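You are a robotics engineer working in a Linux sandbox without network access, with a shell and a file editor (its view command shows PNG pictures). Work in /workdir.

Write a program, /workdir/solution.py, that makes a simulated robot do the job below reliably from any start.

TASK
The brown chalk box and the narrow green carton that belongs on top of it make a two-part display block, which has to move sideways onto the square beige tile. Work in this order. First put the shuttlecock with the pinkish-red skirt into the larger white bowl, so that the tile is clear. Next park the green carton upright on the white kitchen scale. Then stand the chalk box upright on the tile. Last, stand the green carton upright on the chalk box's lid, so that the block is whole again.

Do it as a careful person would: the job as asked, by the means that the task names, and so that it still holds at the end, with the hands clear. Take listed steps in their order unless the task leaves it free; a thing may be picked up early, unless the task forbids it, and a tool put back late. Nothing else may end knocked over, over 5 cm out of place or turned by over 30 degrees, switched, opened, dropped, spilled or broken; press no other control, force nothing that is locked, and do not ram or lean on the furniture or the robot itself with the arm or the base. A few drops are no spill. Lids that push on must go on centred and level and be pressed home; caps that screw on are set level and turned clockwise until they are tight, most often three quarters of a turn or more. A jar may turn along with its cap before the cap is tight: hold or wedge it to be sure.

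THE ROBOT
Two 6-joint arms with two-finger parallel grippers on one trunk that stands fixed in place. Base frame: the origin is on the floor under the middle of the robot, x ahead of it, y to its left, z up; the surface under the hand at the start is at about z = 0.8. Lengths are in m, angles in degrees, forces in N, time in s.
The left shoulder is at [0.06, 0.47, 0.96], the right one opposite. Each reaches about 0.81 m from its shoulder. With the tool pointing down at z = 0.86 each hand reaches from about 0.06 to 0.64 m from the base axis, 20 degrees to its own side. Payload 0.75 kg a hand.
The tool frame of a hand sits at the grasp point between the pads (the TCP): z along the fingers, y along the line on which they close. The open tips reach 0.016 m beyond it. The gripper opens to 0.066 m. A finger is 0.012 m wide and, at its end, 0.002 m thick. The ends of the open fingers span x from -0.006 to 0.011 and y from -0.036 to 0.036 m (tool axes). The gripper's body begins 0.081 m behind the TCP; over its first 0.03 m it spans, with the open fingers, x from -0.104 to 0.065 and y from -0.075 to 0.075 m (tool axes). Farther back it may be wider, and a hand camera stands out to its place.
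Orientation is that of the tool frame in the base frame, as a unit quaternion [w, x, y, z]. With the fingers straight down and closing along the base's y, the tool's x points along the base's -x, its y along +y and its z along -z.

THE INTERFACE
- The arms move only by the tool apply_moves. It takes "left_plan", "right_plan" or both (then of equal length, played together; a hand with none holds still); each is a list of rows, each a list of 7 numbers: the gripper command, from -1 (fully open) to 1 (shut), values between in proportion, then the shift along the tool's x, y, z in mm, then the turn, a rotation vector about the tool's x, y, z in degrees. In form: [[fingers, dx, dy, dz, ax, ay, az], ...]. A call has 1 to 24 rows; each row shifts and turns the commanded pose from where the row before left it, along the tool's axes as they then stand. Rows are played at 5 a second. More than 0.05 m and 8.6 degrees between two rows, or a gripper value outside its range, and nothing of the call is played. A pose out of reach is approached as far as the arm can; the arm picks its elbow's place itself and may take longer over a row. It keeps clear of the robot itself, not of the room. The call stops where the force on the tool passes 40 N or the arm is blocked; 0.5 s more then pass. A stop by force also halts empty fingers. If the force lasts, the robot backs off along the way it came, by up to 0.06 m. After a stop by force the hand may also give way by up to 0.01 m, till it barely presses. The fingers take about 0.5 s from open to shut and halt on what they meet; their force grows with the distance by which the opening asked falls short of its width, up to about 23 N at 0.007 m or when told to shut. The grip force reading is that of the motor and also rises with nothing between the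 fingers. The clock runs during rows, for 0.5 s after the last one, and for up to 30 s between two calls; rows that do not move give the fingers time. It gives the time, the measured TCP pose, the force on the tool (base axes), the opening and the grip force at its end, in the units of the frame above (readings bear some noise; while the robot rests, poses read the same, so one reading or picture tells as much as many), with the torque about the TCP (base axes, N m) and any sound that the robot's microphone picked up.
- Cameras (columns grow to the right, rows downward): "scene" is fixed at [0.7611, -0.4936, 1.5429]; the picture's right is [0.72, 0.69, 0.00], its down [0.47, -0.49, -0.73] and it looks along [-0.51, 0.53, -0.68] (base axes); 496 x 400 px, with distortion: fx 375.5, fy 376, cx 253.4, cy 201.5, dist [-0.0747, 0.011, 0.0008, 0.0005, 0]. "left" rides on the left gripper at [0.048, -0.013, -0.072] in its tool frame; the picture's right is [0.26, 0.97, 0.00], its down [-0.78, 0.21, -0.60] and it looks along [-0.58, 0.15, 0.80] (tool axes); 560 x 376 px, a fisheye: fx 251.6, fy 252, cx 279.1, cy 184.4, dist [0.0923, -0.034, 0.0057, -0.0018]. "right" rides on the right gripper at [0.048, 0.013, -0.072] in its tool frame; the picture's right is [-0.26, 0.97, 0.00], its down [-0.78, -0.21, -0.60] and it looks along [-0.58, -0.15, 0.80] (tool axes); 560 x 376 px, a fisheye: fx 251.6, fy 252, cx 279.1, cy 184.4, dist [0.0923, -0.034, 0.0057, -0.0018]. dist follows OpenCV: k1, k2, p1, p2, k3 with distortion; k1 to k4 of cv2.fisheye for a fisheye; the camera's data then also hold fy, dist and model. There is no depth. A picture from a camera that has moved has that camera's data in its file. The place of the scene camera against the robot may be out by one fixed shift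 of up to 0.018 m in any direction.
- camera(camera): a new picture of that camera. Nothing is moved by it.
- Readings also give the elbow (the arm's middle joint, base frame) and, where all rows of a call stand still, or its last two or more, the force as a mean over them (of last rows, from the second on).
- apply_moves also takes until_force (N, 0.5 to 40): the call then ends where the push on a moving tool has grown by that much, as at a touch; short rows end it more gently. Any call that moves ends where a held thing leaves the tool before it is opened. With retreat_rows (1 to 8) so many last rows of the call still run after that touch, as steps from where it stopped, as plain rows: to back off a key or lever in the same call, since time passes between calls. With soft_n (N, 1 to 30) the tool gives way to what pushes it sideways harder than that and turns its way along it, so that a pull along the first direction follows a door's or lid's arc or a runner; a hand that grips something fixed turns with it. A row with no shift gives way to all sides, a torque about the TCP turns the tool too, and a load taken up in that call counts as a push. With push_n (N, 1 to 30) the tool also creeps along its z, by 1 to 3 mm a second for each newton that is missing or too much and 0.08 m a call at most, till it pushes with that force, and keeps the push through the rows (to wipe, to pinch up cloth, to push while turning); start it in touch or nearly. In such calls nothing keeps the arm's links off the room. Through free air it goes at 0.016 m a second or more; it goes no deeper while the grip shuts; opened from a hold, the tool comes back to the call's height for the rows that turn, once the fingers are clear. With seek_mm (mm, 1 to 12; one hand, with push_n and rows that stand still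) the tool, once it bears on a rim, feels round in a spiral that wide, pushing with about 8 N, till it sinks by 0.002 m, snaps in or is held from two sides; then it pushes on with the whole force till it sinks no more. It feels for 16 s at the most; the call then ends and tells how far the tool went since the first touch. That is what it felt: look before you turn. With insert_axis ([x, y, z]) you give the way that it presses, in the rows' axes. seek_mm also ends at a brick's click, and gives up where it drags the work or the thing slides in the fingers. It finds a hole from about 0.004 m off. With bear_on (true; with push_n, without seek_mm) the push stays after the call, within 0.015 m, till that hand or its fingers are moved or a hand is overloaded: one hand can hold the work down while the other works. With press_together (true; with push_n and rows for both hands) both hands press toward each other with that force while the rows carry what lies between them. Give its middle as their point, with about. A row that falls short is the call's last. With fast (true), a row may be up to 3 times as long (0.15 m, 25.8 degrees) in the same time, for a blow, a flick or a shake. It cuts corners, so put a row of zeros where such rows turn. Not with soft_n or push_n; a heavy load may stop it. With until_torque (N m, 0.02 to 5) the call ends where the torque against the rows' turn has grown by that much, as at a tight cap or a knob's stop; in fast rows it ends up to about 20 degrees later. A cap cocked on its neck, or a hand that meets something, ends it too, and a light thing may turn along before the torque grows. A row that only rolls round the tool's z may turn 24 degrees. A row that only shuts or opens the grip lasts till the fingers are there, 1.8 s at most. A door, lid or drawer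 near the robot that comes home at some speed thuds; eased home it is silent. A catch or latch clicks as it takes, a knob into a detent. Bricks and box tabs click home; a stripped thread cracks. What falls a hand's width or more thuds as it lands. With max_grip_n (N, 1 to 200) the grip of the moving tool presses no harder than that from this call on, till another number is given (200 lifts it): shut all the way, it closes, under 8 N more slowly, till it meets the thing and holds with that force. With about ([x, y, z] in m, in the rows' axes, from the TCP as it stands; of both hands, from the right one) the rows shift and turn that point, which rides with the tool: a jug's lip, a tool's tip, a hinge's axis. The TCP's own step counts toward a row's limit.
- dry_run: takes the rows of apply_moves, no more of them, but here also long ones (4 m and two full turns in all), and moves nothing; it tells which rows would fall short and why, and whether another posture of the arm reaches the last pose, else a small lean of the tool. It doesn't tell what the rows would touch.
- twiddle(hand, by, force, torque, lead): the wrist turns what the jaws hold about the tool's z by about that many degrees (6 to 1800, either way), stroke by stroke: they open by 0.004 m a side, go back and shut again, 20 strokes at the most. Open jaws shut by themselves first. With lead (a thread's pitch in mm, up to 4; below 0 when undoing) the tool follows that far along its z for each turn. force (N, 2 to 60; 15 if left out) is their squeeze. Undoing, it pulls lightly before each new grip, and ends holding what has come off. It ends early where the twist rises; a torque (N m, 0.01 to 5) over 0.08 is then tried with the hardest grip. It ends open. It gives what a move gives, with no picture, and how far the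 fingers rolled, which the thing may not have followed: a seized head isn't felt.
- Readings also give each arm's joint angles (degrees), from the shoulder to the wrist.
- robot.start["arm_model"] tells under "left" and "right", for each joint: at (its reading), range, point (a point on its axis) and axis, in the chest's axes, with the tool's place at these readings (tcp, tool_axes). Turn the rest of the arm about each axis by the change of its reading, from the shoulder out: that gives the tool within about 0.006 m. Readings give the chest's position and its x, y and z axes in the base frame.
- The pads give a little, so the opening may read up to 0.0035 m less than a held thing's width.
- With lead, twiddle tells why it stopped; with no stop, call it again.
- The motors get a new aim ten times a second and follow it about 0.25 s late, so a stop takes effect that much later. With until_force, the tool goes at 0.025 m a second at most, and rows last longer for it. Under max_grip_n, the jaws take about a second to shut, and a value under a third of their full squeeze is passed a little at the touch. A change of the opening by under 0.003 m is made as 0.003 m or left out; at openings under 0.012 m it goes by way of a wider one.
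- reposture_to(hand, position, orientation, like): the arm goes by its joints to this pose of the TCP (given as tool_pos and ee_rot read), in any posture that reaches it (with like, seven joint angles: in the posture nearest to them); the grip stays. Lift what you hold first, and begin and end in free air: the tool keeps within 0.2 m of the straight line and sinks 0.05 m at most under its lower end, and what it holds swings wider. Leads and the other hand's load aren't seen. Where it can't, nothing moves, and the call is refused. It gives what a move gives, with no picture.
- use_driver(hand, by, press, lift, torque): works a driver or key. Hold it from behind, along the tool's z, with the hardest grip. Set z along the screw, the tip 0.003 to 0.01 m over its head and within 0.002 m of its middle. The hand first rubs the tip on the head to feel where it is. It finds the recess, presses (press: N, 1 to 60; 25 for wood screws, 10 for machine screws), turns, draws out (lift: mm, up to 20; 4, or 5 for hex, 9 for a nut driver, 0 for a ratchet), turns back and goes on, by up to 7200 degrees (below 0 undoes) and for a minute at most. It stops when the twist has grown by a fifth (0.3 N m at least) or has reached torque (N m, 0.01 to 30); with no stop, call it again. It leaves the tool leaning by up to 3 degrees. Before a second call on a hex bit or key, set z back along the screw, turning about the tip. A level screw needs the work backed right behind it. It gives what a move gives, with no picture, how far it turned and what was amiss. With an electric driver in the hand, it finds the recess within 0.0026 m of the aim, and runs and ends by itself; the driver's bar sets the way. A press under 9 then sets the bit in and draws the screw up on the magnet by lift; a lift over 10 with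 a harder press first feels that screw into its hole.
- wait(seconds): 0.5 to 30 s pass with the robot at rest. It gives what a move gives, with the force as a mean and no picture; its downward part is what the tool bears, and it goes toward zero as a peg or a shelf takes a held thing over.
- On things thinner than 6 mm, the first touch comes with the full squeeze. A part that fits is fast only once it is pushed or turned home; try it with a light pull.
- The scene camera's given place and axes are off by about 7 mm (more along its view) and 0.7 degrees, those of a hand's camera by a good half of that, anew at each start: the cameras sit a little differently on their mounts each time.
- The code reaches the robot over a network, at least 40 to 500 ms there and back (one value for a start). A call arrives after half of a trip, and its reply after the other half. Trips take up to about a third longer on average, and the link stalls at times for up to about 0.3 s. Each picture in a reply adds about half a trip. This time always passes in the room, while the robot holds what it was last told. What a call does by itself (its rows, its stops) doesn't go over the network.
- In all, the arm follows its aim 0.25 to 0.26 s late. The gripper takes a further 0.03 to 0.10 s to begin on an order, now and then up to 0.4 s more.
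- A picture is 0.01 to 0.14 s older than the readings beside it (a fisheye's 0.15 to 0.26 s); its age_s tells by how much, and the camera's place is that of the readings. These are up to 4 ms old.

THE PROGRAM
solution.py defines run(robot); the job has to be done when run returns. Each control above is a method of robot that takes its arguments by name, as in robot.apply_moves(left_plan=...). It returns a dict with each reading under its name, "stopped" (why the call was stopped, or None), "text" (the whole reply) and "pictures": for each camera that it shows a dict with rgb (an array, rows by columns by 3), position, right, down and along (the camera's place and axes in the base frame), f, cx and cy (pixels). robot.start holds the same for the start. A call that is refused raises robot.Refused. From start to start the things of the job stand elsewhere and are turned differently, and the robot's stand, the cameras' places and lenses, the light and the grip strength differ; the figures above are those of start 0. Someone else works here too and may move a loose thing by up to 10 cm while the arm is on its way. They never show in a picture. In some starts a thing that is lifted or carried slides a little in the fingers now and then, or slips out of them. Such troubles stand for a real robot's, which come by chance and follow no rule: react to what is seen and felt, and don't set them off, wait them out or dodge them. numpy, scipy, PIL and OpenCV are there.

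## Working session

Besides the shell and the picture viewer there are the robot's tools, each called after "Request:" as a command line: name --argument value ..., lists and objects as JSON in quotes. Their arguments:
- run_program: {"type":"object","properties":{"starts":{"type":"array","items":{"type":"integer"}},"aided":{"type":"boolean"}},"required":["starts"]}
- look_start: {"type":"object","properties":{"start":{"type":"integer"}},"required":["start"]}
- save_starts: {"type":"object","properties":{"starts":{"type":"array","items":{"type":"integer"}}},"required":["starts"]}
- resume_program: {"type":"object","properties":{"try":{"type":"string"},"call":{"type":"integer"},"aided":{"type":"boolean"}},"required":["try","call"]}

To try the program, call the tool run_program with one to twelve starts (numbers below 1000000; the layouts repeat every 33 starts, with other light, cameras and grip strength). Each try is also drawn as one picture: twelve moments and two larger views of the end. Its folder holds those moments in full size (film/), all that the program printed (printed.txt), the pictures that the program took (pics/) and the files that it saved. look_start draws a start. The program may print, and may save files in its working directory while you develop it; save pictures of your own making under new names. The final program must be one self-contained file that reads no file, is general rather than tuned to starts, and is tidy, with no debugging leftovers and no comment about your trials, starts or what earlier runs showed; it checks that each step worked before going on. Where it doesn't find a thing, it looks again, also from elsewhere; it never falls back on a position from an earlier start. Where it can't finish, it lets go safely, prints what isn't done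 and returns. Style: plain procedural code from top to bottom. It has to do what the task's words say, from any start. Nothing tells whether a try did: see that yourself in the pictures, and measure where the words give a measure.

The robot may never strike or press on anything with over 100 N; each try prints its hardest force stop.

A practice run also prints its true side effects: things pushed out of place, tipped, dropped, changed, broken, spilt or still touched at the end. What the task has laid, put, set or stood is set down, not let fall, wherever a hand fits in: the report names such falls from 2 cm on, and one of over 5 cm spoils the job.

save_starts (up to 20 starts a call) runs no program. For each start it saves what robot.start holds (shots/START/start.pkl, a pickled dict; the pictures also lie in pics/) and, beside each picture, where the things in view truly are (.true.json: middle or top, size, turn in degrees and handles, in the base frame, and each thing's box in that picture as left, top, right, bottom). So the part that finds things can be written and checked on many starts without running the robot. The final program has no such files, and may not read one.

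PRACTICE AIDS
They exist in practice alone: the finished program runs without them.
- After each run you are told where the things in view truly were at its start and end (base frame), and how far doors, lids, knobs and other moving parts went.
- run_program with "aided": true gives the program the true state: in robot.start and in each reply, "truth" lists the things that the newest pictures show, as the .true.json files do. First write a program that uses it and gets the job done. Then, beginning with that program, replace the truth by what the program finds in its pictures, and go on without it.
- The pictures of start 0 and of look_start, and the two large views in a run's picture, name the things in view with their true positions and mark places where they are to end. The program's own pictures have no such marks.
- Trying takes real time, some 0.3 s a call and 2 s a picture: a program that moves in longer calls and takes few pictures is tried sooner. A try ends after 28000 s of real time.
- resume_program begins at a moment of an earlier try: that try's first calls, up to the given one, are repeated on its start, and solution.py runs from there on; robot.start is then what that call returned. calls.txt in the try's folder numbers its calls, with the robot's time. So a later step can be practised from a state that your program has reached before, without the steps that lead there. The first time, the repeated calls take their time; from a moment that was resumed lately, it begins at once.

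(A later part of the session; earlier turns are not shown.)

Request:
run_program --starts '[240,241,242,243,244,245,246,247,248,249,250,251]'

```text
start 240: the program ran to its end; ended at 242 s after 155 calls; force stops 0; side effects: none; picture: runs/032_start240/film.png
truly, at the start (base frame, m): pink shuttlecock middle [0.311, -0.112, 0.831], turned -84.0 degrees; mixing bowl middle [0.403, -0.26, 0.834], turned 171.0 degrees; gel carton middle [0.367, 0.096, 0.986], turned 112.0 degrees; kitchen scale pan top [0.368, 0.3, 0.818], turned -90.0 degrees; chalk box middle [0.367, 0.096, 0.858], turned 112.0 degrees; swatch tile middle [0.35, -0.08, 0.806], turned -90.0 degrees; chalk box lid middle [0.367, 0.096, 0.918], turned to -0.0 degrees (shut 0.0, open 170.0); gel carton lid middle [0.367, 0.096, 1.055], turned to -0.0 degrees (shut 0.0, open 170.0); kitchen scale tare button middle [0.264, 0.245, 0.819], slid to -0.0 (shut 0.0, open 0.002); kitchen scale middle [0.35, 0.3, 0.809], turned -90.0 degrees
truly, at the end (base frame, m): pink shuttlecock middle [0.406, -0.257, 0.838], turned -108.0 degrees; mixing bowl middle [0.403, -0.26, 0.834], turned 171.0 degrees; gel carton middle [0.355, -0.087, 0.998], turned 122.0 degrees; kitchen scale pan top [0.368, 0.3, 0.818], turned -90.0 degrees; chalk box middle [0.35, -0.084, 0.87], turned 118.0 degrees; swatch tile middle [0.35, -0.08, 0.806], turned -90.0 degrees; chalk box lid middle [0.35, -0.084, 0.93], turned to -0.0 degrees (shut 0.0, open 170.0); gel carton lid middle [0.355, -0.087, 1.067], turned to -0.0 degrees (shut 0.0, open 170.0); kitchen scale tare button middle [0.264, 0.245, 0.819], slid to -0.0 (shut 0.0, open 0.002); kitchen scale middle [0.35, 0.3, 0.809], turned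 -90.0 degrees; lid middle [0.305, -0.62, 0.848], turned -90.0 degrees; aloe gel jar middle [0.305, -0.62, 0.825], turned -90.0 degrees; blue shuttlecock middle [0.655, -0.418, 0.821], turned 25.0 degrees
truly, parts that move: chalk box lid turns from 0 (shut) to 170 (open) degrees: -0 at the start, -0 to -0 on the way, -0 at the end; gel carton lid turns from 0 (shut) to 170 (open) degrees: -0 at the start, -0 to -0 on the way, -0 at the end; kitchen scale tare button slides from 0 (shut) to 2 (open) mm: -0 at the start, -0 to -0 on the way, -0 at the end
Done.

start 241: the program ran to its end; ended at 224 s after 157 calls; force stops 0; side effects: none; picture: runs/032_start241/film.png
truly, at the start (base frame, m): pink shuttlecock middle [0.311, -0.062, 0.831], turned -84.0 degrees; mixing bowl middle [0.409, -0.202, 0.834], turned -87.0 degrees; gel carton middle [0.445, 0.126, 0.986], turned -85.0 degrees; kitchen scale pan top [0.368, 0.35, 0.818], turned -90.0 degrees; chalk box middle [0.445, 0.126, 0.858], turned -85.0 degrees; swatch tile middle [0.35, -0.03, 0.806], turned -90.0 degrees; chalk box lid middle [0.445, 0.126, 0.918], turned to -0.0 degrees (shut 0.0, open 170.0); gel carton lid middle [0.444, 0.126, 1.055], turned to -0.0 degrees (shut 0.0, open 170.0); kitchen scale tare button middle [0.264, 0.295, 0.819], slid to -0.0 (shut 0.0, open 0.002); kitchen scale middle [0.35, 0.35, 0.809], turned -90.0 degrees
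truly, at the end (base frame, m): pink shuttlecock middle [0.414, -0.201, 0.838], turned -98.0 degrees; mixing bowl middle [0.409, -0.202, 0.834], turned -87.0 degrees; gel carton middle [0.355, -0.037, 0.998], turned -64.0 degrees; kitchen scale pan top [0.368, 0.35, 0.818], turned -90.0 degrees; chalk box middle [0.352, -0.039, 0.87], turned -63.0 degrees; swatch tile middle [0.35, -0.031, 0.806], turned -90.0 degrees; chalk box lid middle [0.352, -0.04, 0.93], turned to -0.0 degrees (shut 0.0, open 170.0); gel carton lid middle [0.354, -0.037, 1.067], turned to -0.0 degrees (shut 0.0, open 170.0); kitchen scale tare button middle [0.264, 0.295, 0.819], slid to -0.0 (shut 0.0, open 0.002); lid middle [0.305, -0.57, 0.848], turned -90.0 degrees; kitchen scale middle [0.35, 0.35, 0.809], turned -90.0 degrees; aloe gel jar middle [0.305, -0.57, 0.825], turned -90.0 degrees; blue shuttlecock middle [0.655, -0.368, 0.821], turned 25.0 degrees
truly, parts that move: chalk box lid turns from 0 (shut) to 170 (open) degrees: -0 at the start, -0 to -0 on the way, -0 at the end; gel carton lid turns from 0 (shut) to 170 (open) degrees: -0 at the start, -0 to -0 on the way, -0 at the end; kitchen scale tare button slides from 0 (shut) to 2 (open) mm: -0 at the start, -0 to -0 on the way, -0 at the end
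Done.

start 242: the program ran to its end; ended at 265 s after 162 calls; force stops 0; side effects: none; picture: runs/032_start242/film.png
truly, at the start (base frame, m): pink shuttlecock middle [0.311, -0.062, 0.831], turned -84.0 degrees; mixing bowl middle [0.41, -0.302, 0.834], turned -35.0 degrees; gel carton middle [0.482, 0.19, 0.986], turned -155.0 degrees; kitchen scale pan top [0.368, 0.35, 0.818], turned -90.0 degrees; chalk box middle [0.482, 0.19, 0.858], turned -155.0 degrees; swatch tile middle [0.35, -0.03, 0.806], turned -90.0 degrees; chalk box lid middle [0.482, 0.19, 0.918], turned to -0.0 degrees (shut 0.0, open 170.0); gel carton lid middle [0.482, 0.19, 1.055], turned to -0.0 degrees (shut 0.0, open 170.0); kitchen scale tare button middle [0.264, 0.295, 0.819], slid to -0.0 (shut 0.0, open 0.002); kitchen scale middle [0.35, 0.35, 0.809], turned -90.0 degrees
truly, at the end (base frame, m): pink shuttlecock middle [0.416, -0.295, 0.839], turned -172.0 degrees; mixing bowl middle [0.41, -0.302, 0.834], turned -35.0 degrees; gel carton middle [0.359, -0.04, 0.998], turned -148.0 degrees; kitchen scale pan top [0.368, 0.35, 0.818], turned -90.0 degrees; chalk box middle [0.355, -0.036, 0.87], turned 121.0 degrees; swatch tile middle [0.35, -0.03, 0.806], turned -90.0 degrees; chalk box lid middle [0.355, -0.036, 0.93], turned to -0.0 degrees (shut 0.0, open 170.0); gel carton lid middle [0.358, -0.04, 1.067], turned to -0.0 degrees (shut 0.0, open 170.0); kitchen scale tare button middle [0.264, 0.295, 0.819], slid to -0.0 (shut 0.0, open 0.002); lid middle [0.305, -0.57, 0.848], turned -90.0 degrees; kitchen scale middle [0.35, 0.35, 0.809], turned -90.0 degrees; aloe gel jar middle [0.305, -0.57, 0.825], turned -90.0 degrees; blue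 shuttlecock middle [0.655, -0.368, 0.821], turned 25.0 degrees
truly, parts that move: chalk box lid turns from 0 (shut) to 170 (open) degrees: -0 at the start, -0 to -0 on the way, -0 at the end; gel carton lid turns from 0 (shut) to 170 (open) degrees: -0 at the start, -0 to -0 on the way, -0 at the end; kitchen scale tare button slides from 0 (shut) to 2 (open) mm: -0 at the start, -0 to -0 on the way, -0 at the end; after sun lotion pump bottle pump slides from 0 (shut) to 13 (open) mm: -0 at the start, -0 to -0 on the way, -0 at the end; gel carton tuck flap turns from 0 (shut) to 80 (open) degrees: 0.1 at the start, 0.1 to 1.1 on the way, 1.1 at the end
Done.

start 243: the program ran to its end; ended at 268 s after 162 calls; force stops 0; side effects: none; picture: runs/032_start243/film.png
truly, at the start (base frame, m): pink shuttlecock middle [0.361, -0.062, 0.831], turned -84.0 degrees; mixing bowl middle [0.446, -0.275, 0.834], turned 19.0 degrees; gel carton middle [0.497, 0.162, 0.986], turned -120.0 degrees; kitchen scale pan top [0.418, 0.35, 0.818], turned -90.0 degrees; chalk box middle [0.497, 0.162, 0.858], turned -120.0 degrees; swatch tile middle [0.4, -0.03, 0.806], turned -90.0 degrees; chalk box lid middle [0.497, 0.162, 0.918], turned to -0.0 degrees (shut 0.0, open 170.0); gel carton lid middle [0.497, 0.162, 1.055], turned to -0.0 degrees (shut 0.0, open 170.0); kitchen scale tare button middle [0.314, 0.295, 0.819], slid to -0.0 (shut 0.0, open 0.002); kitchen scale middle [0.4, 0.35, 0.809], turned -90.0 degrees
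truly, at the end (base frame, m): pink shuttlecock middle [0.452, -0.271, 0.838], turned -122.0 degrees; mixing bowl middle [0.446, -0.275, 0.834], turned 19.0 degrees; gel carton middle [0.398, -0.023, 0.998], turned -160.0 degrees; kitchen scale pan top [0.418, 0.35, 0.818], turned -90.0 degrees; chalk box middle [0.396, -0.027, 0.87], turned -67.0 degrees; swatch tile middle [0.4, -0.03, 0.806], turned -90.0 degrees; chalk box lid middle [0.395, -0.028, 0.93], turned to -0.0 degrees (shut 0.0, open 170.0); gel carton lid middle [0.398, -0.022, 1.067], turned to -0.0 degrees (shut 0.0, open 170.0); kitchen scale tare button middle [0.314, 0.295, 0.819], slid to -0.0 (shut 0.0, open 0.002); kitchen scale middle [0.4, 0.35, 0.809], turned -90.0 degrees; blue shuttlecock middle [0.704, -0.368, 0.821], turned 25.0 degrees; lid middle [0.355, -0.57, 0.848], turned -90.0 degrees; aloe gel jar middle [0.355, -0.57, 0.825], turned -90.0 degrees
truly, parts that move: chalk box lid turns from 0 (shut) to 170 (open) degrees: -0 at the start, -0 to -0 on the way, -0 at the end; gel carton lid turns from 0 (shut) to 170 (open) degrees: -0 at the start, -0 to -0 on the way, -0 at the end; kitchen scale tare button slides from 0 (shut) to 2 (open) mm: -0 at the start, -0 to -0 on the way, -0 at the end; after sun lotion pump bottle pump slides from 0 (shut) to 13 (open) mm: -0 at the start, -0 to -0 on the way, -0 at the end
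Done.

start 244: the program ran to its end; ended at 237 s after 163 calls; force stops 0; side effects: none; picture: runs/032_start244/film.png
truly, at the start (base frame, m): pink shuttlecock middle [0.311, -0.062, 0.831], turned -84.0 degrees; mixing bowl middle [0.442, -0.239, 0.834], turned 43.0 degrees; gel carton middle [0.394, 0.158, 0.986], turned 92.0 degrees; kitchen scale pan top [0.368, 0.35, 0.818], turned -90.0 degrees; chalk box middle [0.394, 0.158, 0.858], turned 92.0 degrees; swatch tile middle [0.35, -0.03, 0.806], turned -90.0 degrees; chalk box lid middle [0.395, 0.158, 0.918], turned to -0.0 degrees (shut 0.0, open 170.0); gel carton lid middle [0.395, 0.158, 1.055], turned to -0.0 degrees (shut 0.0, open 170.0); kitchen scale tare button middle [0.264, 0.295, 0.819], slid to -0.0 (shut 0.0, open 0.002); kitchen scale middle [0.35, 0.35, 0.809], turned -90.0 degrees
truly, at the end (base frame, m): pink shuttlecock middle [0.444, -0.237, 0.838], turned -114.0 degrees; mixing bowl middle [0.442, -0.239, 0.834], turned 43.0 degrees; gel carton middle [0.357, -0.041, 0.998], turned 112.0 degrees; kitchen scale pan top [0.368, 0.35, 0.818], turned -90.0 degrees; chalk box middle [0.354, -0.039, 0.87], turned 118.0 degrees; swatch tile middle [0.35, -0.03, 0.806], turned -90.0 degrees; chalk box lid middle [0.355, -0.039, 0.93], turned to -0.0 degrees (shut 0.0, open 170.0); gel carton lid middle [0.357, -0.041, 1.067], turned to -0.0 degrees (shut 0.0, open 170.0); kitchen scale tare button middle [0.264, 0.295, 0.819], slid to -0.0 (shut 0.0, open 0.002); kitchen scale middle [0.35, 0.35, 0.809], turned -90.0 degrees; lid middle [0.305, -0.57, 0.848], turned -90.0 degrees; blue shuttlecock middle [0.654, -0.368, 0.821], turned 25.0 degrees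; aloe gel jar middle [0.305, -0.57, 0.825], turned -90.0 degrees
truly, parts that move: chalk box lid turns from 0 (shut) to 170 (open) degrees: -0 at the start, -0 to -0 on the way, -0 at the end; gel carton lid turns from 0 (shut) to 170 (open) degrees: -0 at the start, -0 to -0 on the way, -0 at the end; kitchen scale tare button slides from 0 (shut) to 2 (open) mm: -0 at the start, -0 to -0 on the way, -0 at the end
Done.

start 245: the program ran to its end; ended at 222 s after 152 calls; force stops 0; side effects: none; picture: runs/032_start245/film.png
truly, at the start (base frame, m): pink shuttlecock middle [0.311, -0.012, 0.831], turned -84.0 degrees; mixing bowl middle [0.478, -0.194, 0.834], turned -40.0 degrees; gel carton middle [0.368, 0.235, 0.986], turned 41.0 degrees; kitchen scale pan top [0.368, 0.4, 0.818], turned -90.0 degrees; chalk box middle [0.368, 0.235, 0.858], turned 41.0 degrees; swatch tile middle [0.35, 0.02, 0.806], turned -90.0 degrees; chalk box lid middle [0.368, 0.235, 0.918], turned to -0.0 degrees (shut 0.0, open 170.0); gel carton lid middle [0.368, 0.235, 1.055], turned to -0.0 degrees (shut 0.0, open 170.0); lid middle [0.305, -0.52, 0.848], turned -90.0 degrees; kitchen scale tare button middle [0.264, 0.345, 0.819], slid to -0.0 (shut 0.0, open 0.002); kitchen scale middle [0.35, 0.4, 0.809], turned -90.0 degrees; aloe gel jar middle [0.305, -0.52, 0.825], turned -90.0 degrees; makeup brush middle [0.32, -0.68, 0.816], turned -70.0 degrees; water mist bottle middle [0.48, -0.75, 0.912], turned -90.0 degrees
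truly, at the end (base frame, m): pink shuttlecock middle [0.481, -0.193, 0.838], turned -111.0 degrees; mixing bowl middle [0.478, -0.194, 0.834], turned -40.0 degrees; gel carton middle [0.359, 0.015, 0.998], turned 36.0 degrees; kitchen scale pan top [0.368, 0.4, 0.818], turned -90.0 degrees; chalk box middle [0.355, 0.014, 0.87], turned -56.0 degrees; swatch tile middle [0.35, 0.02, 0.806], turned -90.0 degrees; chalk box lid middle [0.354, 0.014, 0.93], turned to -0.0 degrees (shut 0.0, open 170.0); gel carton lid middle [0.359, 0.015, 1.067], turned to -0.0 degrees (shut 0.0, open 170.0); kitchen scale tare button middle [0.264, 0.345, 0.819], slid to -0.0 (shut 0.0, open 0.002); lid middle [0.305, -0.52, 0.848], turned -90.0 degrees; blue shuttlecock middle [0.655, -0.318, 0.821], turned 25.0 degrees; aloe gel jar middle [0.305, -0.52, 0.825], turned -90.0 degrees; kitchen scale middle [0.35, 0.4, 0.809], turned -90.0 degrees
truly, parts that move: chalk box lid turns from 0 (shut) to 170 (open) degrees: -0 at the start, -0 to -0 on the way, -0 at the end; gel carton lid turns from 0 (shut) to 170 (open) degrees: -0 at the start, -0 to -0 on the way, -0 at the end; kitchen scale tare button slides from 0 (shut) to 2 (open) mm: -0 at the start, -0 to -0 on the way, -0 at the end; gel carton tuck flap turns from 0 (shut) to 80 (open) degrees: 0.1 at the start, 0.1 to 1.1 on the way, 1.1 at the end
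Done.

start 246: the program ran to its end; ended at 274 s after 148 calls; force stops 0; side effects: none; picture: runs/032_start246/film.png
truly, at the start (base frame, m): pink shuttlecock middle [0.311, -0.112, 0.831], turned -84.0 degrees; mixing bowl middle [0.331, -0.343, 0.834], turned -171.0 degrees; gel carton middle [0.374, 0.059, 0.986], turned 152.0 degrees; kitchen scale pan top [0.368, 0.3, 0.818], turned -90.0 degrees; chalk box middle [0.374, 0.059, 0.858], turned 152.0 degrees; swatch tile middle [0.35, -0.08, 0.806], turned -90.0 degrees; chalk box lid middle [0.374, 0.059, 0.918], turned to -0.0 degrees (shut 0.0, open 170.0); gel carton lid middle [0.374, 0.059, 1.055], turned to -0.0 degrees (shut 0.0, open 170.0); kitchen scale tare button middle [0.264, 0.245, 0.819], slid to -0.0 (shut 0.0, open 0.002); kitchen scale middle [0.35, 0.3, 0.809], turned -90.0 degrees
truly, at the end (base frame, m): pink shuttlecock middle [0.332, -0.343, 0.838], turned -120.0 degrees; mixing bowl middle [0.33, -0.343, 0.834], turned -171.0 degrees; gel carton middle [0.354, -0.095, 0.998], turned 115.0 degrees; kitchen scale pan top [0.368, 0.3, 0.818], turned -90.0 degrees; chalk box middle [0.351, -0.088, 0.87], turned 116.0 degrees; swatch tile middle [0.35, -0.08, 0.806], turned -90.0 degrees; chalk box lid middle [0.351, -0.088, 0.93], turned to -0.0 degrees (shut 0.0, open 170.0); gel carton lid middle [0.355, -0.094, 1.067], turned to -0.0 degrees (shut 0.0, open 170.0); kitchen scale tare button middle [0.264, 0.245, 0.819], slid to -0.0 (shut 0.0, open 0.002); kitchen scale middle [0.35, 0.3, 0.809], turned -90.0 degrees; blue shuttlecock middle [0.654, -0.418, 0.821], turned 25.0 degrees
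truly, parts that move: chalk box lid turns from 0 (shut) to 170 (open) degrees: -0 at the start, -0 to -0 on the way, -0 at the end; gel carton lid turns from 0 (shut) to 170 (open) degrees: -0 at the start, -0 to -0 on the way, -0 at the end; kitchen scale tare button slides from 0 (shut) to 2 (open) mm: -0 at the start, -0 to -0 on the way, -0 at the end; after sun lotion pump bottle pump slides from 0 (shut) to 13 (open) mm: -0 at the start, -0 to -0 on the way, -0 at the end
Done.

start 247: the program ran to its end; ended at 226 s after 158 calls; force stops 0; side effects: none; picture: runs/032_start247/film.png
truly, at the start (base frame, m): pink shuttlecock middle [0.261, -0.062, 0.831], turned -84.0 degrees; mixing bowl middle [0.336, -0.266, 0.834], turned 66.0 degrees; gel carton middle [0.316, 0.103, 0.986], turned -8.0 degrees; kitchen scale pan top [0.318, 0.35, 0.818], turned -90.0 degrees; chalk box middle [0.316, 0.103, 0.858], turned -8.0 degrees; swatch tile middle [0.3, -0.03, 0.806], turned -90.0 degrees; chalk box lid middle [0.316, 0.102, 0.918], turned to -0.0 degrees (shut 0.0, open 170.0); gel carton lid middle [0.316, 0.102, 1.055], turned to -0.0 degrees (shut 0.0, open 170.0); kitchen scale tare button middle [0.214, 0.295, 0.819], slid to -0.0 (shut 0.0, open 0.002); kitchen scale middle [0.3, 0.35, 0.809], turned -90.0 degrees
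truly, at the end (base frame, m): pink shuttlecock middle [0.342, -0.266, 0.838], turned -104.0 degrees; mixing bowl middle [0.336, -0.266, 0.834], turned 66.0 degrees; gel carton middle [0.305, -0.036, 0.998], turned 22.0 degrees; kitchen scale pan top [0.318, 0.35, 0.818], turned -90.0 degrees; chalk box middle [0.303, -0.034, 0.87], turned -68.0 degrees; swatch tile middle [0.3, -0.03, 0.806], turned -90.0 degrees; chalk box lid middle [0.303, -0.034, 0.93], turned to -0.0 degrees (shut 0.0, open 170.0); gel carton lid middle [0.305, -0.037, 1.067], turned to -0.0 degrees (shut 0.0, open 170.0); kitchen scale tare button middle [0.214, 0.295, 0.819], slid to -0.0 (shut 0.0, open 0.002); kitchen scale middle [0.3, 0.35, 0.809], turned -90.0 degrees; blue shuttlecock middle [0.604, -0.368, 0.821], turned 25.0 degrees
truly, parts that move: chalk box lid turns from 0 (shut) to 170 (open) degrees: -0 at the start, -0 to -0 on the way, -0 at the end; gel carton lid turns from 0 (shut) to 170 (open) degrees: -0 at the start, -0 to -0 on the way, -0 at the end; kitchen scale tare button slides from 0 (shut) to 2 (open) mm: -0 at the start, -0 to -0 on the way, -0 at the end; after sun lotion pump bottle pump slides from 0 (shut) to 13 (open) mm: -0 at the start, -0 to -0 on the way, -0 at the end
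Done.

start 248: the program ran to its end; ended at 276 s after 203 calls; force stops 0; side effects: none; picture: runs/032_start248/film.png
truly, at the start (base frame, m): pink shuttlecock middle [0.261, -0.062, 0.831], turned -84.0 degrees; mixing bowl middle [0.29, -0.239, 0.834], turned 20.0 degrees; gel carton middle [0.323, 0.094, 0.986], turned -180.0 degrees; kitchen scale pan top [0.318, 0.35, 0.818], turned -90.0 degrees; chalk box middle [0.323, 0.094, 0.858], turned -180.0 degrees; swatch tile middle [0.3, -0.03, 0.806], turned -90.0 degrees; chalk box lid middle [0.323, 0.095, 0.918], turned to -0.0 degrees (shut 0.0, open 170.0); gel carton lid middle [0.323, 0.095, 1.055], turned to -0.0 degrees (shut 0.0, open 170.0); kitchen scale tare button middle [0.214, 0.295, 0.819], slid to -0.0 (shut 0.0, open 0.002); kitchen scale middle [0.3, 0.35, 0.809], turned -90.0 degrees
truly, at the end (base frame, m): pink shuttlecock middle [0.293, -0.236, 0.838], turned -146.0 degrees; mixing bowl middle [0.29, -0.239, 0.834], turned 20.0 degrees; gel carton middle [0.301, -0.049, 0.998], turned -152.0 degrees; kitchen scale pan top [0.318, 0.35, 0.818], turned -90.0 degrees; chalk box middle [0.302, -0.046, 0.87], turned 117.0 degrees; swatch tile middle [0.3, -0.03, 0.806], turned -90.0 degrees; chalk box lid middle [0.302, -0.046, 0.93], turned to -0.0 degrees (shut 0.0, open 170.0); gel carton lid middle [0.301, -0.049, 1.067], turned to -0.0 degrees (shut 0.0, open 170.0); lid middle [0.255, -0.57, 0.848], turned -90.0 degrees; kitchen scale middle [0.3, 0.35, 0.809], turned -90.0 degrees; aloe gel jar middle [0.255, -0.57, 0.825], turned -90.0 degrees
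truly, parts that move: chalk box lid turns from 0 (shut) to 170 (open) degrees: -0 at the start, -0 to -0 on the way, -0 at the end; gel carton lid turns from 0 (shut) to 170 (open) degrees: -0 at the start, -0 to -0 on the way, -0 at the end; kitchen scale tare button slides from 0 (shut) to 2 (open) mm: -0 at the start, -0 to -0 on the way, -0 at the end; after sun lotion pump bottle pump slides from 0 (shut) to 13 (open) mm: -0 at the start, -0 to -0 on the way, -0 at the end; gel carton tuck flap turns from 0 (shut) to 80 (open) degrees: 0.1 at the start, 0.1 to 1.1 on the way, 1.1 at the end
stand carton on box: the carton does not stand on the box
Done.

start 249: the program ran to its end; ended at 253 s after 155 calls; force stops 0; side effects: none; picture: runs/032_start249/film.png
truly, at the start (base frame, m): pink shuttlecock middle [0.261, -0.062, 0.831], turned -84.0 degrees; mixing bowl middle [0.287, -0.319, 0.834], turned -153.0 degrees; gel carton middle [0.36, 0.143, 0.986], turned -137.0 degrees; kitchen scale pan top [0.318, 0.35, 0.818], turned -90.0 degrees; chalk box middle [0.36, 0.143, 0.858], turned -137.0 degrees; swatch tile middle [0.3, -0.03, 0.806], turned -90.0 degrees; chalk box lid middle [0.36, 0.143, 0.918], turned to -0.0 degrees (shut 0.0, open 170.0); gel carton lid middle [0.36, 0.143, 1.055], turned to -0.0 degrees (shut 0.0, open 170.0); kitchen scale tare button middle [0.214, 0.295, 0.819], slid to -0.0 (shut 0.0, open 0.002); kitchen scale middle [0.3, 0.35, 0.809], turned -90.0 degrees
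truly, at the end (base frame, m): pink shuttlecock middle [0.29, -0.313, 0.838], turned -160.0 degrees; mixing bowl middle [0.287, -0.319, 0.834], turned -153.0 degrees; gel carton middle [0.306, -0.036, 0.998], turned -155.0 degrees; kitchen scale pan top [0.318, 0.35, 0.818], turned -90.0 degrees; chalk box middle [0.301, -0.038, 0.87], turned -66.0 degrees; swatch tile middle [0.3, -0.03, 0.806], turned -90.0 degrees; chalk box lid middle [0.3, -0.038, 0.93], turned to -0.0 degrees (shut 0.0, open 170.0); gel carton lid middle [0.306, -0.035, 1.067], turned to -0.0 degrees (shut 0.0, open 170.0); kitchen scale tare button middle [0.214, 0.295, 0.819], slid to -0.0 (shut 0.0, open 0.002); kitchen scale middle [0.3, 0.35, 0.809], turned -90.0 degrees; blue shuttlecock middle [0.605, -0.368, 0.821], turned 25.0 degrees
truly, parts that move: chalk box lid turns from 0 (shut) to 170 (open) degrees: -0 at the start, -0 to -0 on the way, -0 at the end; gel carton lid turns from 0 (shut) to 170 (open) degrees: -0 at the start, -0 to -0 on the way, -0 at the end; kitchen scale tare button slides from 0 (shut) to 2 (open) mm: -0 at the start, -0 to -0 on the way, -0 at the end; gel carton tuck flap turns from 0 (shut) to 80 (open) degrees: 0.1 at the start, 0.1 to 1.1 on the way, 1.1 at the end
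Done.

start 250: the program ran to its end; ended at 236 s after 153 calls; force stops 0; side effects: none; picture: runs/032_start250/film.png
truly, at the start (base frame, m): pink shuttlecock middle [0.261, -0.062, 0.831], turned -84.0 degrees; mixing bowl middle [0.332, -0.216, 0.834], turned -75.0 degrees; gel carton middle [0.386, 0.136, 0.986], turned -35.0 degrees; kitchen scale pan top [0.318, 0.35, 0.818], turned -90.0 degrees; chalk box middle [0.386, 0.136, 0.858], turned -35.0 degrees; swatch tile middle [0.3, -0.03, 0.806], turned -90.0 degrees; chalk box lid middle [0.386, 0.136, 0.918], turned to -0.0 degrees (shut 0.0, open 170.0); gel carton lid middle [0.386, 0.136, 1.055], turned to -0.0 degrees (shut 0.0, open 170.0); kitchen scale tare button middle [0.214, 0.295, 0.819], slid to -0.0 (shut 0.0, open 0.002); kitchen scale middle [0.3, 0.35, 0.809], turned -90.0 degrees
truly, at the end (base frame, m): pink shuttlecock middle [0.338, -0.214, 0.838], turned -100.0 degrees; mixing bowl middle [0.332, -0.216, 0.834], turned -75.0 degrees; gel carton middle [0.307, -0.031, 0.998], turned -63.0 degrees; kitchen scale pan top [0.318, 0.35, 0.818], turned -90.0 degrees; chalk box middle [0.303, -0.037, 0.87], turned -64.0 degrees; swatch tile middle [0.3, -0.03, 0.806], turned -90.0 degrees; chalk box lid middle [0.303, -0.037, 0.93], turned to -0.0 degrees (shut 0.0, open 170.0); gel carton lid middle [0.306, -0.032, 1.067], turned to -0.0 degrees (shut 0.0, open 170.0); kitchen scale tare button middle [0.214, 0.295, 0.819], slid to -0.0 (shut 0.0, open 0.002); lid middle [0.255, -0.57, 0.848], turned -90.0 degrees; kitchen scale middle [0.3, 0.35, 0.809], turned -90.0 degrees; aloe gel jar middle [0.255, -0.57, 0.825], turned -90.0 degrees; blue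 shuttlecock middle [0.605, -0.368, 0.821], turned 25.0 degrees
truly, parts that move: chalk box lid turns from 0 (shut) to 170 (open) degrees: -0 at the start, -0 to -0 on the way, -0 at the end; gel carton lid turns from 0 (shut) to 170 (open) degrees: -0 at the start, -0 to -0 on the way, -0 at the end; kitchen scale tare button slides from 0 (shut) to 2 (open) mm: -0 at the start, -0 to -0 on the way, -0 at the end
Done.

start 251: the program ran to its end; ended at 216 s after 164 calls; force stops 0; side effects: none; picture: runs/032_start251/film.png
truly, at the start (base frame, m): pink shuttlecock middle [0.311, -0.112, 0.831], turned -84.0 degrees; mixing bowl middle [0.321, -0.285, 0.834], turned -12.0 degrees; gel carton middle [0.386, 0.147, 0.986], turned 177.0 degrees; kitchen scale pan top [0.368, 0.3, 0.818], turned -90.0 degrees; chalk box middle [0.386, 0.147, 0.858], turned 177.0 degrees; swatch tile middle [0.35, -0.08, 0.806], turned -90.0 degrees; chalk box lid middle [0.386, 0.147, 0.918], turned to -0.0 degrees (shut 0.0, open 170.0); gel carton lid middle [0.386, 0.147, 1.055], turned to -0.0 degrees (shut 0.0, open 170.0); kitchen scale tare button middle [0.264, 0.245, 0.819], slid to -0.0 (shut 0.0, open 0.002); kitchen scale middle [0.35, 0.3, 0.809], turned -90.0 degrees
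truly, at the end (base frame, m): pink shuttlecock middle [0.326, -0.284, 0.838], turned -103.0 degrees; mixing bowl middle [0.321, -0.285, 0.834], turned -12.0 degrees; gel carton middle [0.352, -0.094, 0.998], turned 114.0 degrees; kitchen scale pan top [0.368, 0.3, 0.818], turned -90.0 degrees; chalk box middle [0.352, -0.087, 0.87], turned 117.0 degrees; swatch tile middle [0.35, -0.08, 0.806], turned -90.0 degrees; chalk box lid middle [0.352, -0.087, 0.93], turned to -0.0 degrees (shut 0.0, open 170.0); gel carton lid middle [0.352, -0.093, 1.067], turned to -0.0 degrees (shut 0.0, open 170.0); kitchen scale tare button middle [0.264, 0.245, 0.819], slid to -0.0 (shut 0.0, open 0.002); kitchen scale middle [0.35, 0.3, 0.809], turned -90.0 degrees; lid middle [0.305, -0.62, 0.848], turned -90.0 degrees; blue shuttlecock middle [0.654, -0.418, 0.821], turned 25.0 degrees; aloe gel jar middle [0.305, -0.62, 0.825], turned -90.0 degrees
truly, parts that move: chalk box lid turns from 0 (shut) to 170 (open) degrees: -0 at the start, -0 to -0 on the way, -0 at the end; gel carton lid turns from 0 (shut) to 170 (open) degrees: -0 at the start, -0 to -0 on the way, -0 at the end; kitchen scale tare button slides from 0 (shut) to 2 (open) mm: -0 at the start, -0 to -0 on the way, -0 at the end; after sun lotion pump bottle pump slides from 0 (shut) to 13 (open) mm: -0 at the start, -0 to -0 on the way, -0 at the end
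Done.
```

```bash
cd /workdir && cat > mont.py <<'EOF'
import sys,glob,os
from PIL import Image, ImageDraw
# one row per try: film moments 3,5,7,9,11
dirs=sorted(glob.glob(f'runs/{sys.argv[1]}_*'))
W,H=200,200
idx=[3,6,8,11]
im=Image.new('RGB',(W*len(idx)*2,H*((len(dirs)+1)//2)))
for k,d in enumerate(dirs):
    fs=sorted(glob.glob(d+'/film/*.png'))
    for j,i in enumerate(idx):
        p=Image.open(fs[i]).convert('RGB').crop((230,60,530,360)).resize((W,H),Image.LANCZOS)
        ImageDraw.Draw(p).text((3,3),d.split('start')[1]+' '+os.path.basename(fs[i])[3:-4],fill=(255,255,0))
        im.paste(p,(W*(j+len(idx)*(k%2)),H*(k//2)))
im.save(f'mont_{sys.argv[1]}.png')
EOF
python3 mont.py 032; ls runs/032_start248/pics | grep png | tail -16 | tr '\n' ' '
```

```text
144_right.png 146_right.png 149_left.png 151_left.png 153_left.png 164_right.png 166_right.png 185_right.png 190_right.png 193_left.png 195_left.png 197_left.png 199_left.png 210_right.png 212_right.png 236_right.png 
```

View /workdir/mont_032.png

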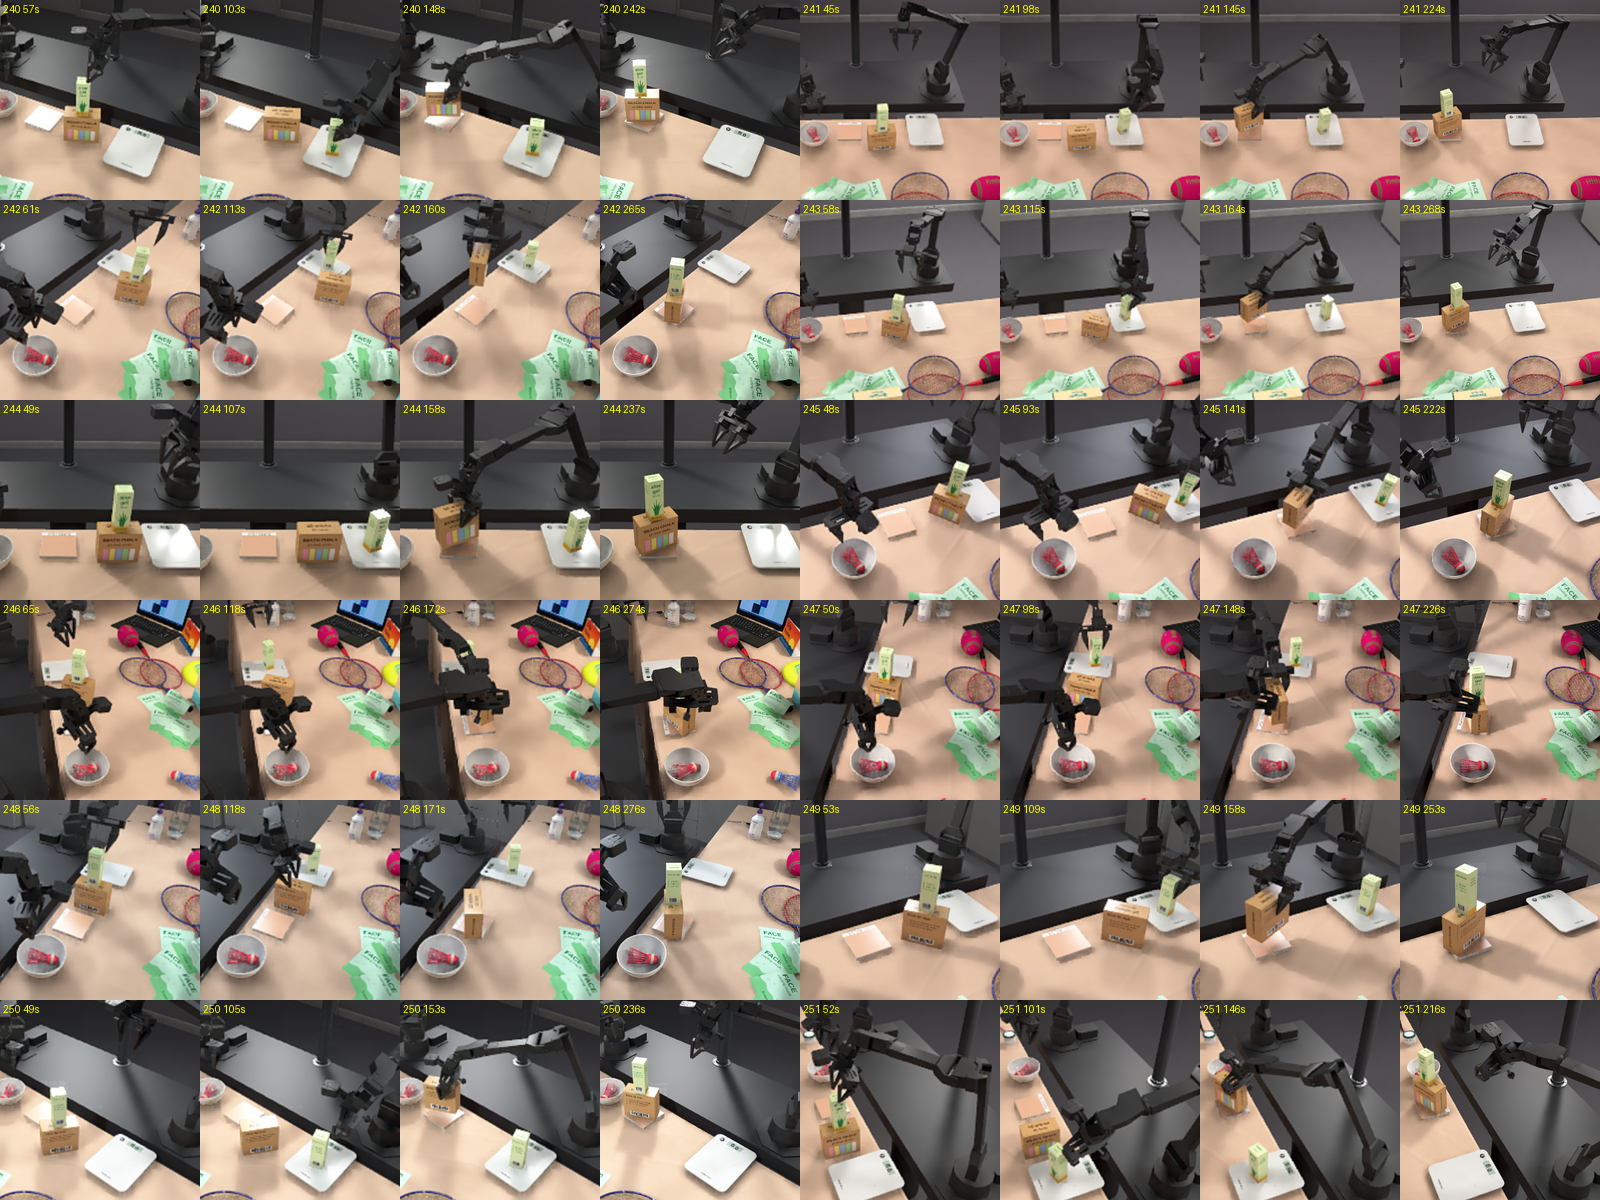

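View /workdir/runs/032_start248/film.png

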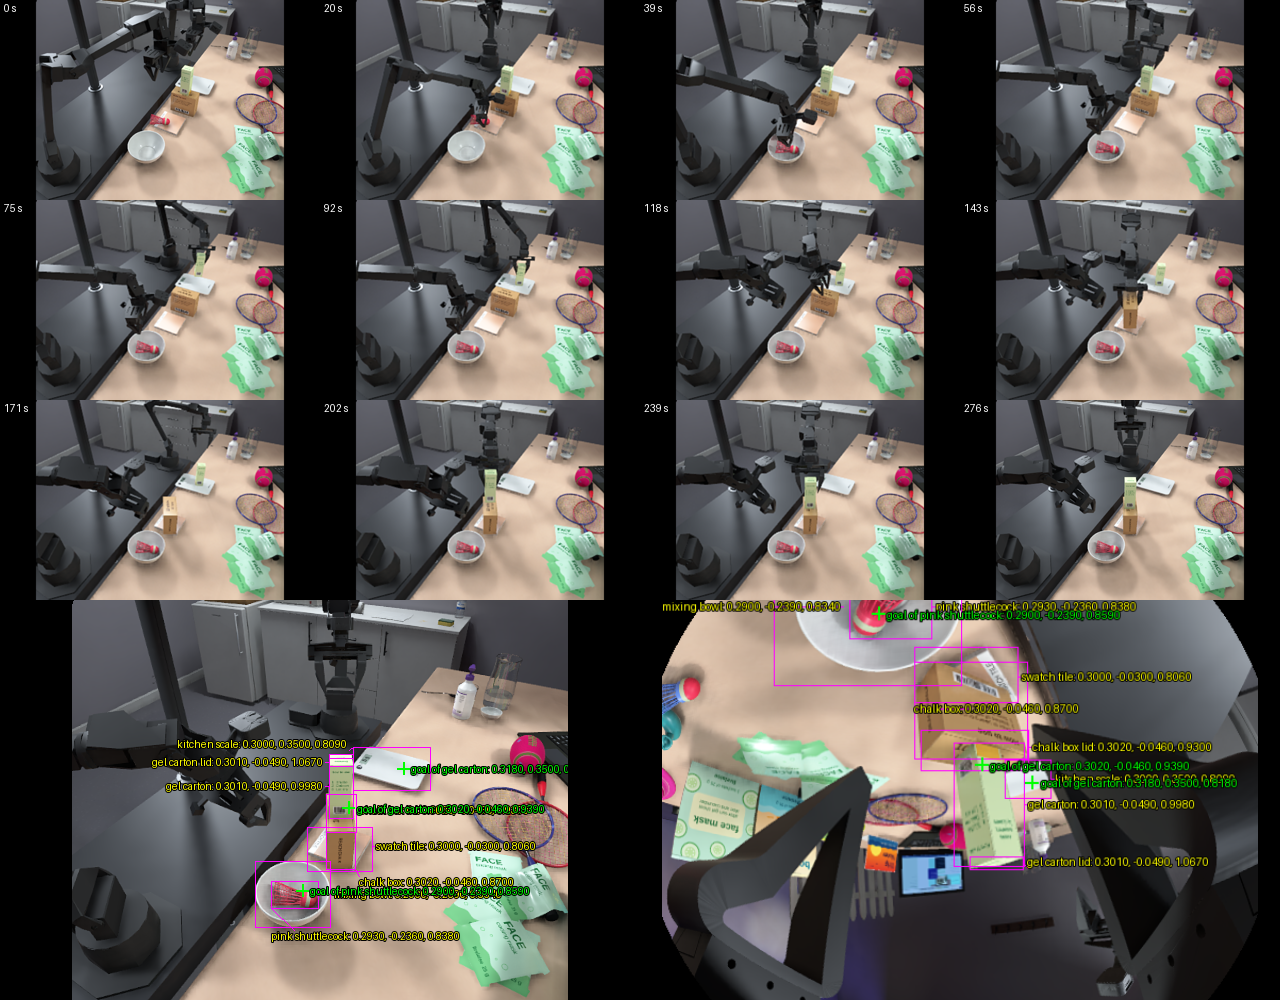

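```bash
cd /workdir && python3 -c "
from PIL import Image, ImageDraw
names=['146_right','164_right','166_right','185_right','193_left','236_right']
im=Image.new('RGB',(560*3,560*2))
for i,n in enumerate(names):
    b=(200,20,480,300) if 'right' in n else (130,0,506,376)
    p=Image.open(f'runs/032_start248/pics/{n}.png').convert('RGB').crop(b).resize((560,560),Image.BICUBIC)
    ImageDraw.Draw(p).text((5,5),n,fill=(255,255,0))
    im.paste(p,(560*(i%3),560*(i//3)))
im.save('m248.png')
"; cut -c1-60 runs/032_start248/calls.txt | sed -n 130,165p | tr '\n' ';'
```

```text
130 178.5 s apply_moves;131 179.5 s apply_moves;132 181.2 s apply_moves;133 183.6 s apply_moves;134 185.0 s apply_moves;135 187.6 s apply_moves;136 191.6 s apply_moves;137 191.7 s camera;138 197.3 s apply_moves;139 197.4 s camera;140 201.0 s apply_moves;141 201.8 s apply_moves;142 202.6 s apply_moves;143 203.4 s apply_moves;144 204.2 s apply_moves;145 205.1 s apply_moves;146 205.9 s apply_moves;147 206.7 s apply_moves;148 207.5 s apply_moves;149 208.3 s apply_moves;150 209.1 s apply_moves;151 209.9 s apply_moves;152 211.8 s apply_moves;153 214.3 s apply_moves;154 215.5 s apply_moves;155 217.8 s apply_moves;156 217.8 s camera;157 219.8 s apply_moves;158 221.0 s apply_moves;159 222.2 s apply_moves;160 223.6 s apply_moves;161 223.6 s camera;162 226.5 s apply_moves;163 226.6 s camera;164 229.4 s apply_moves;165 229.5 s camera;
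```

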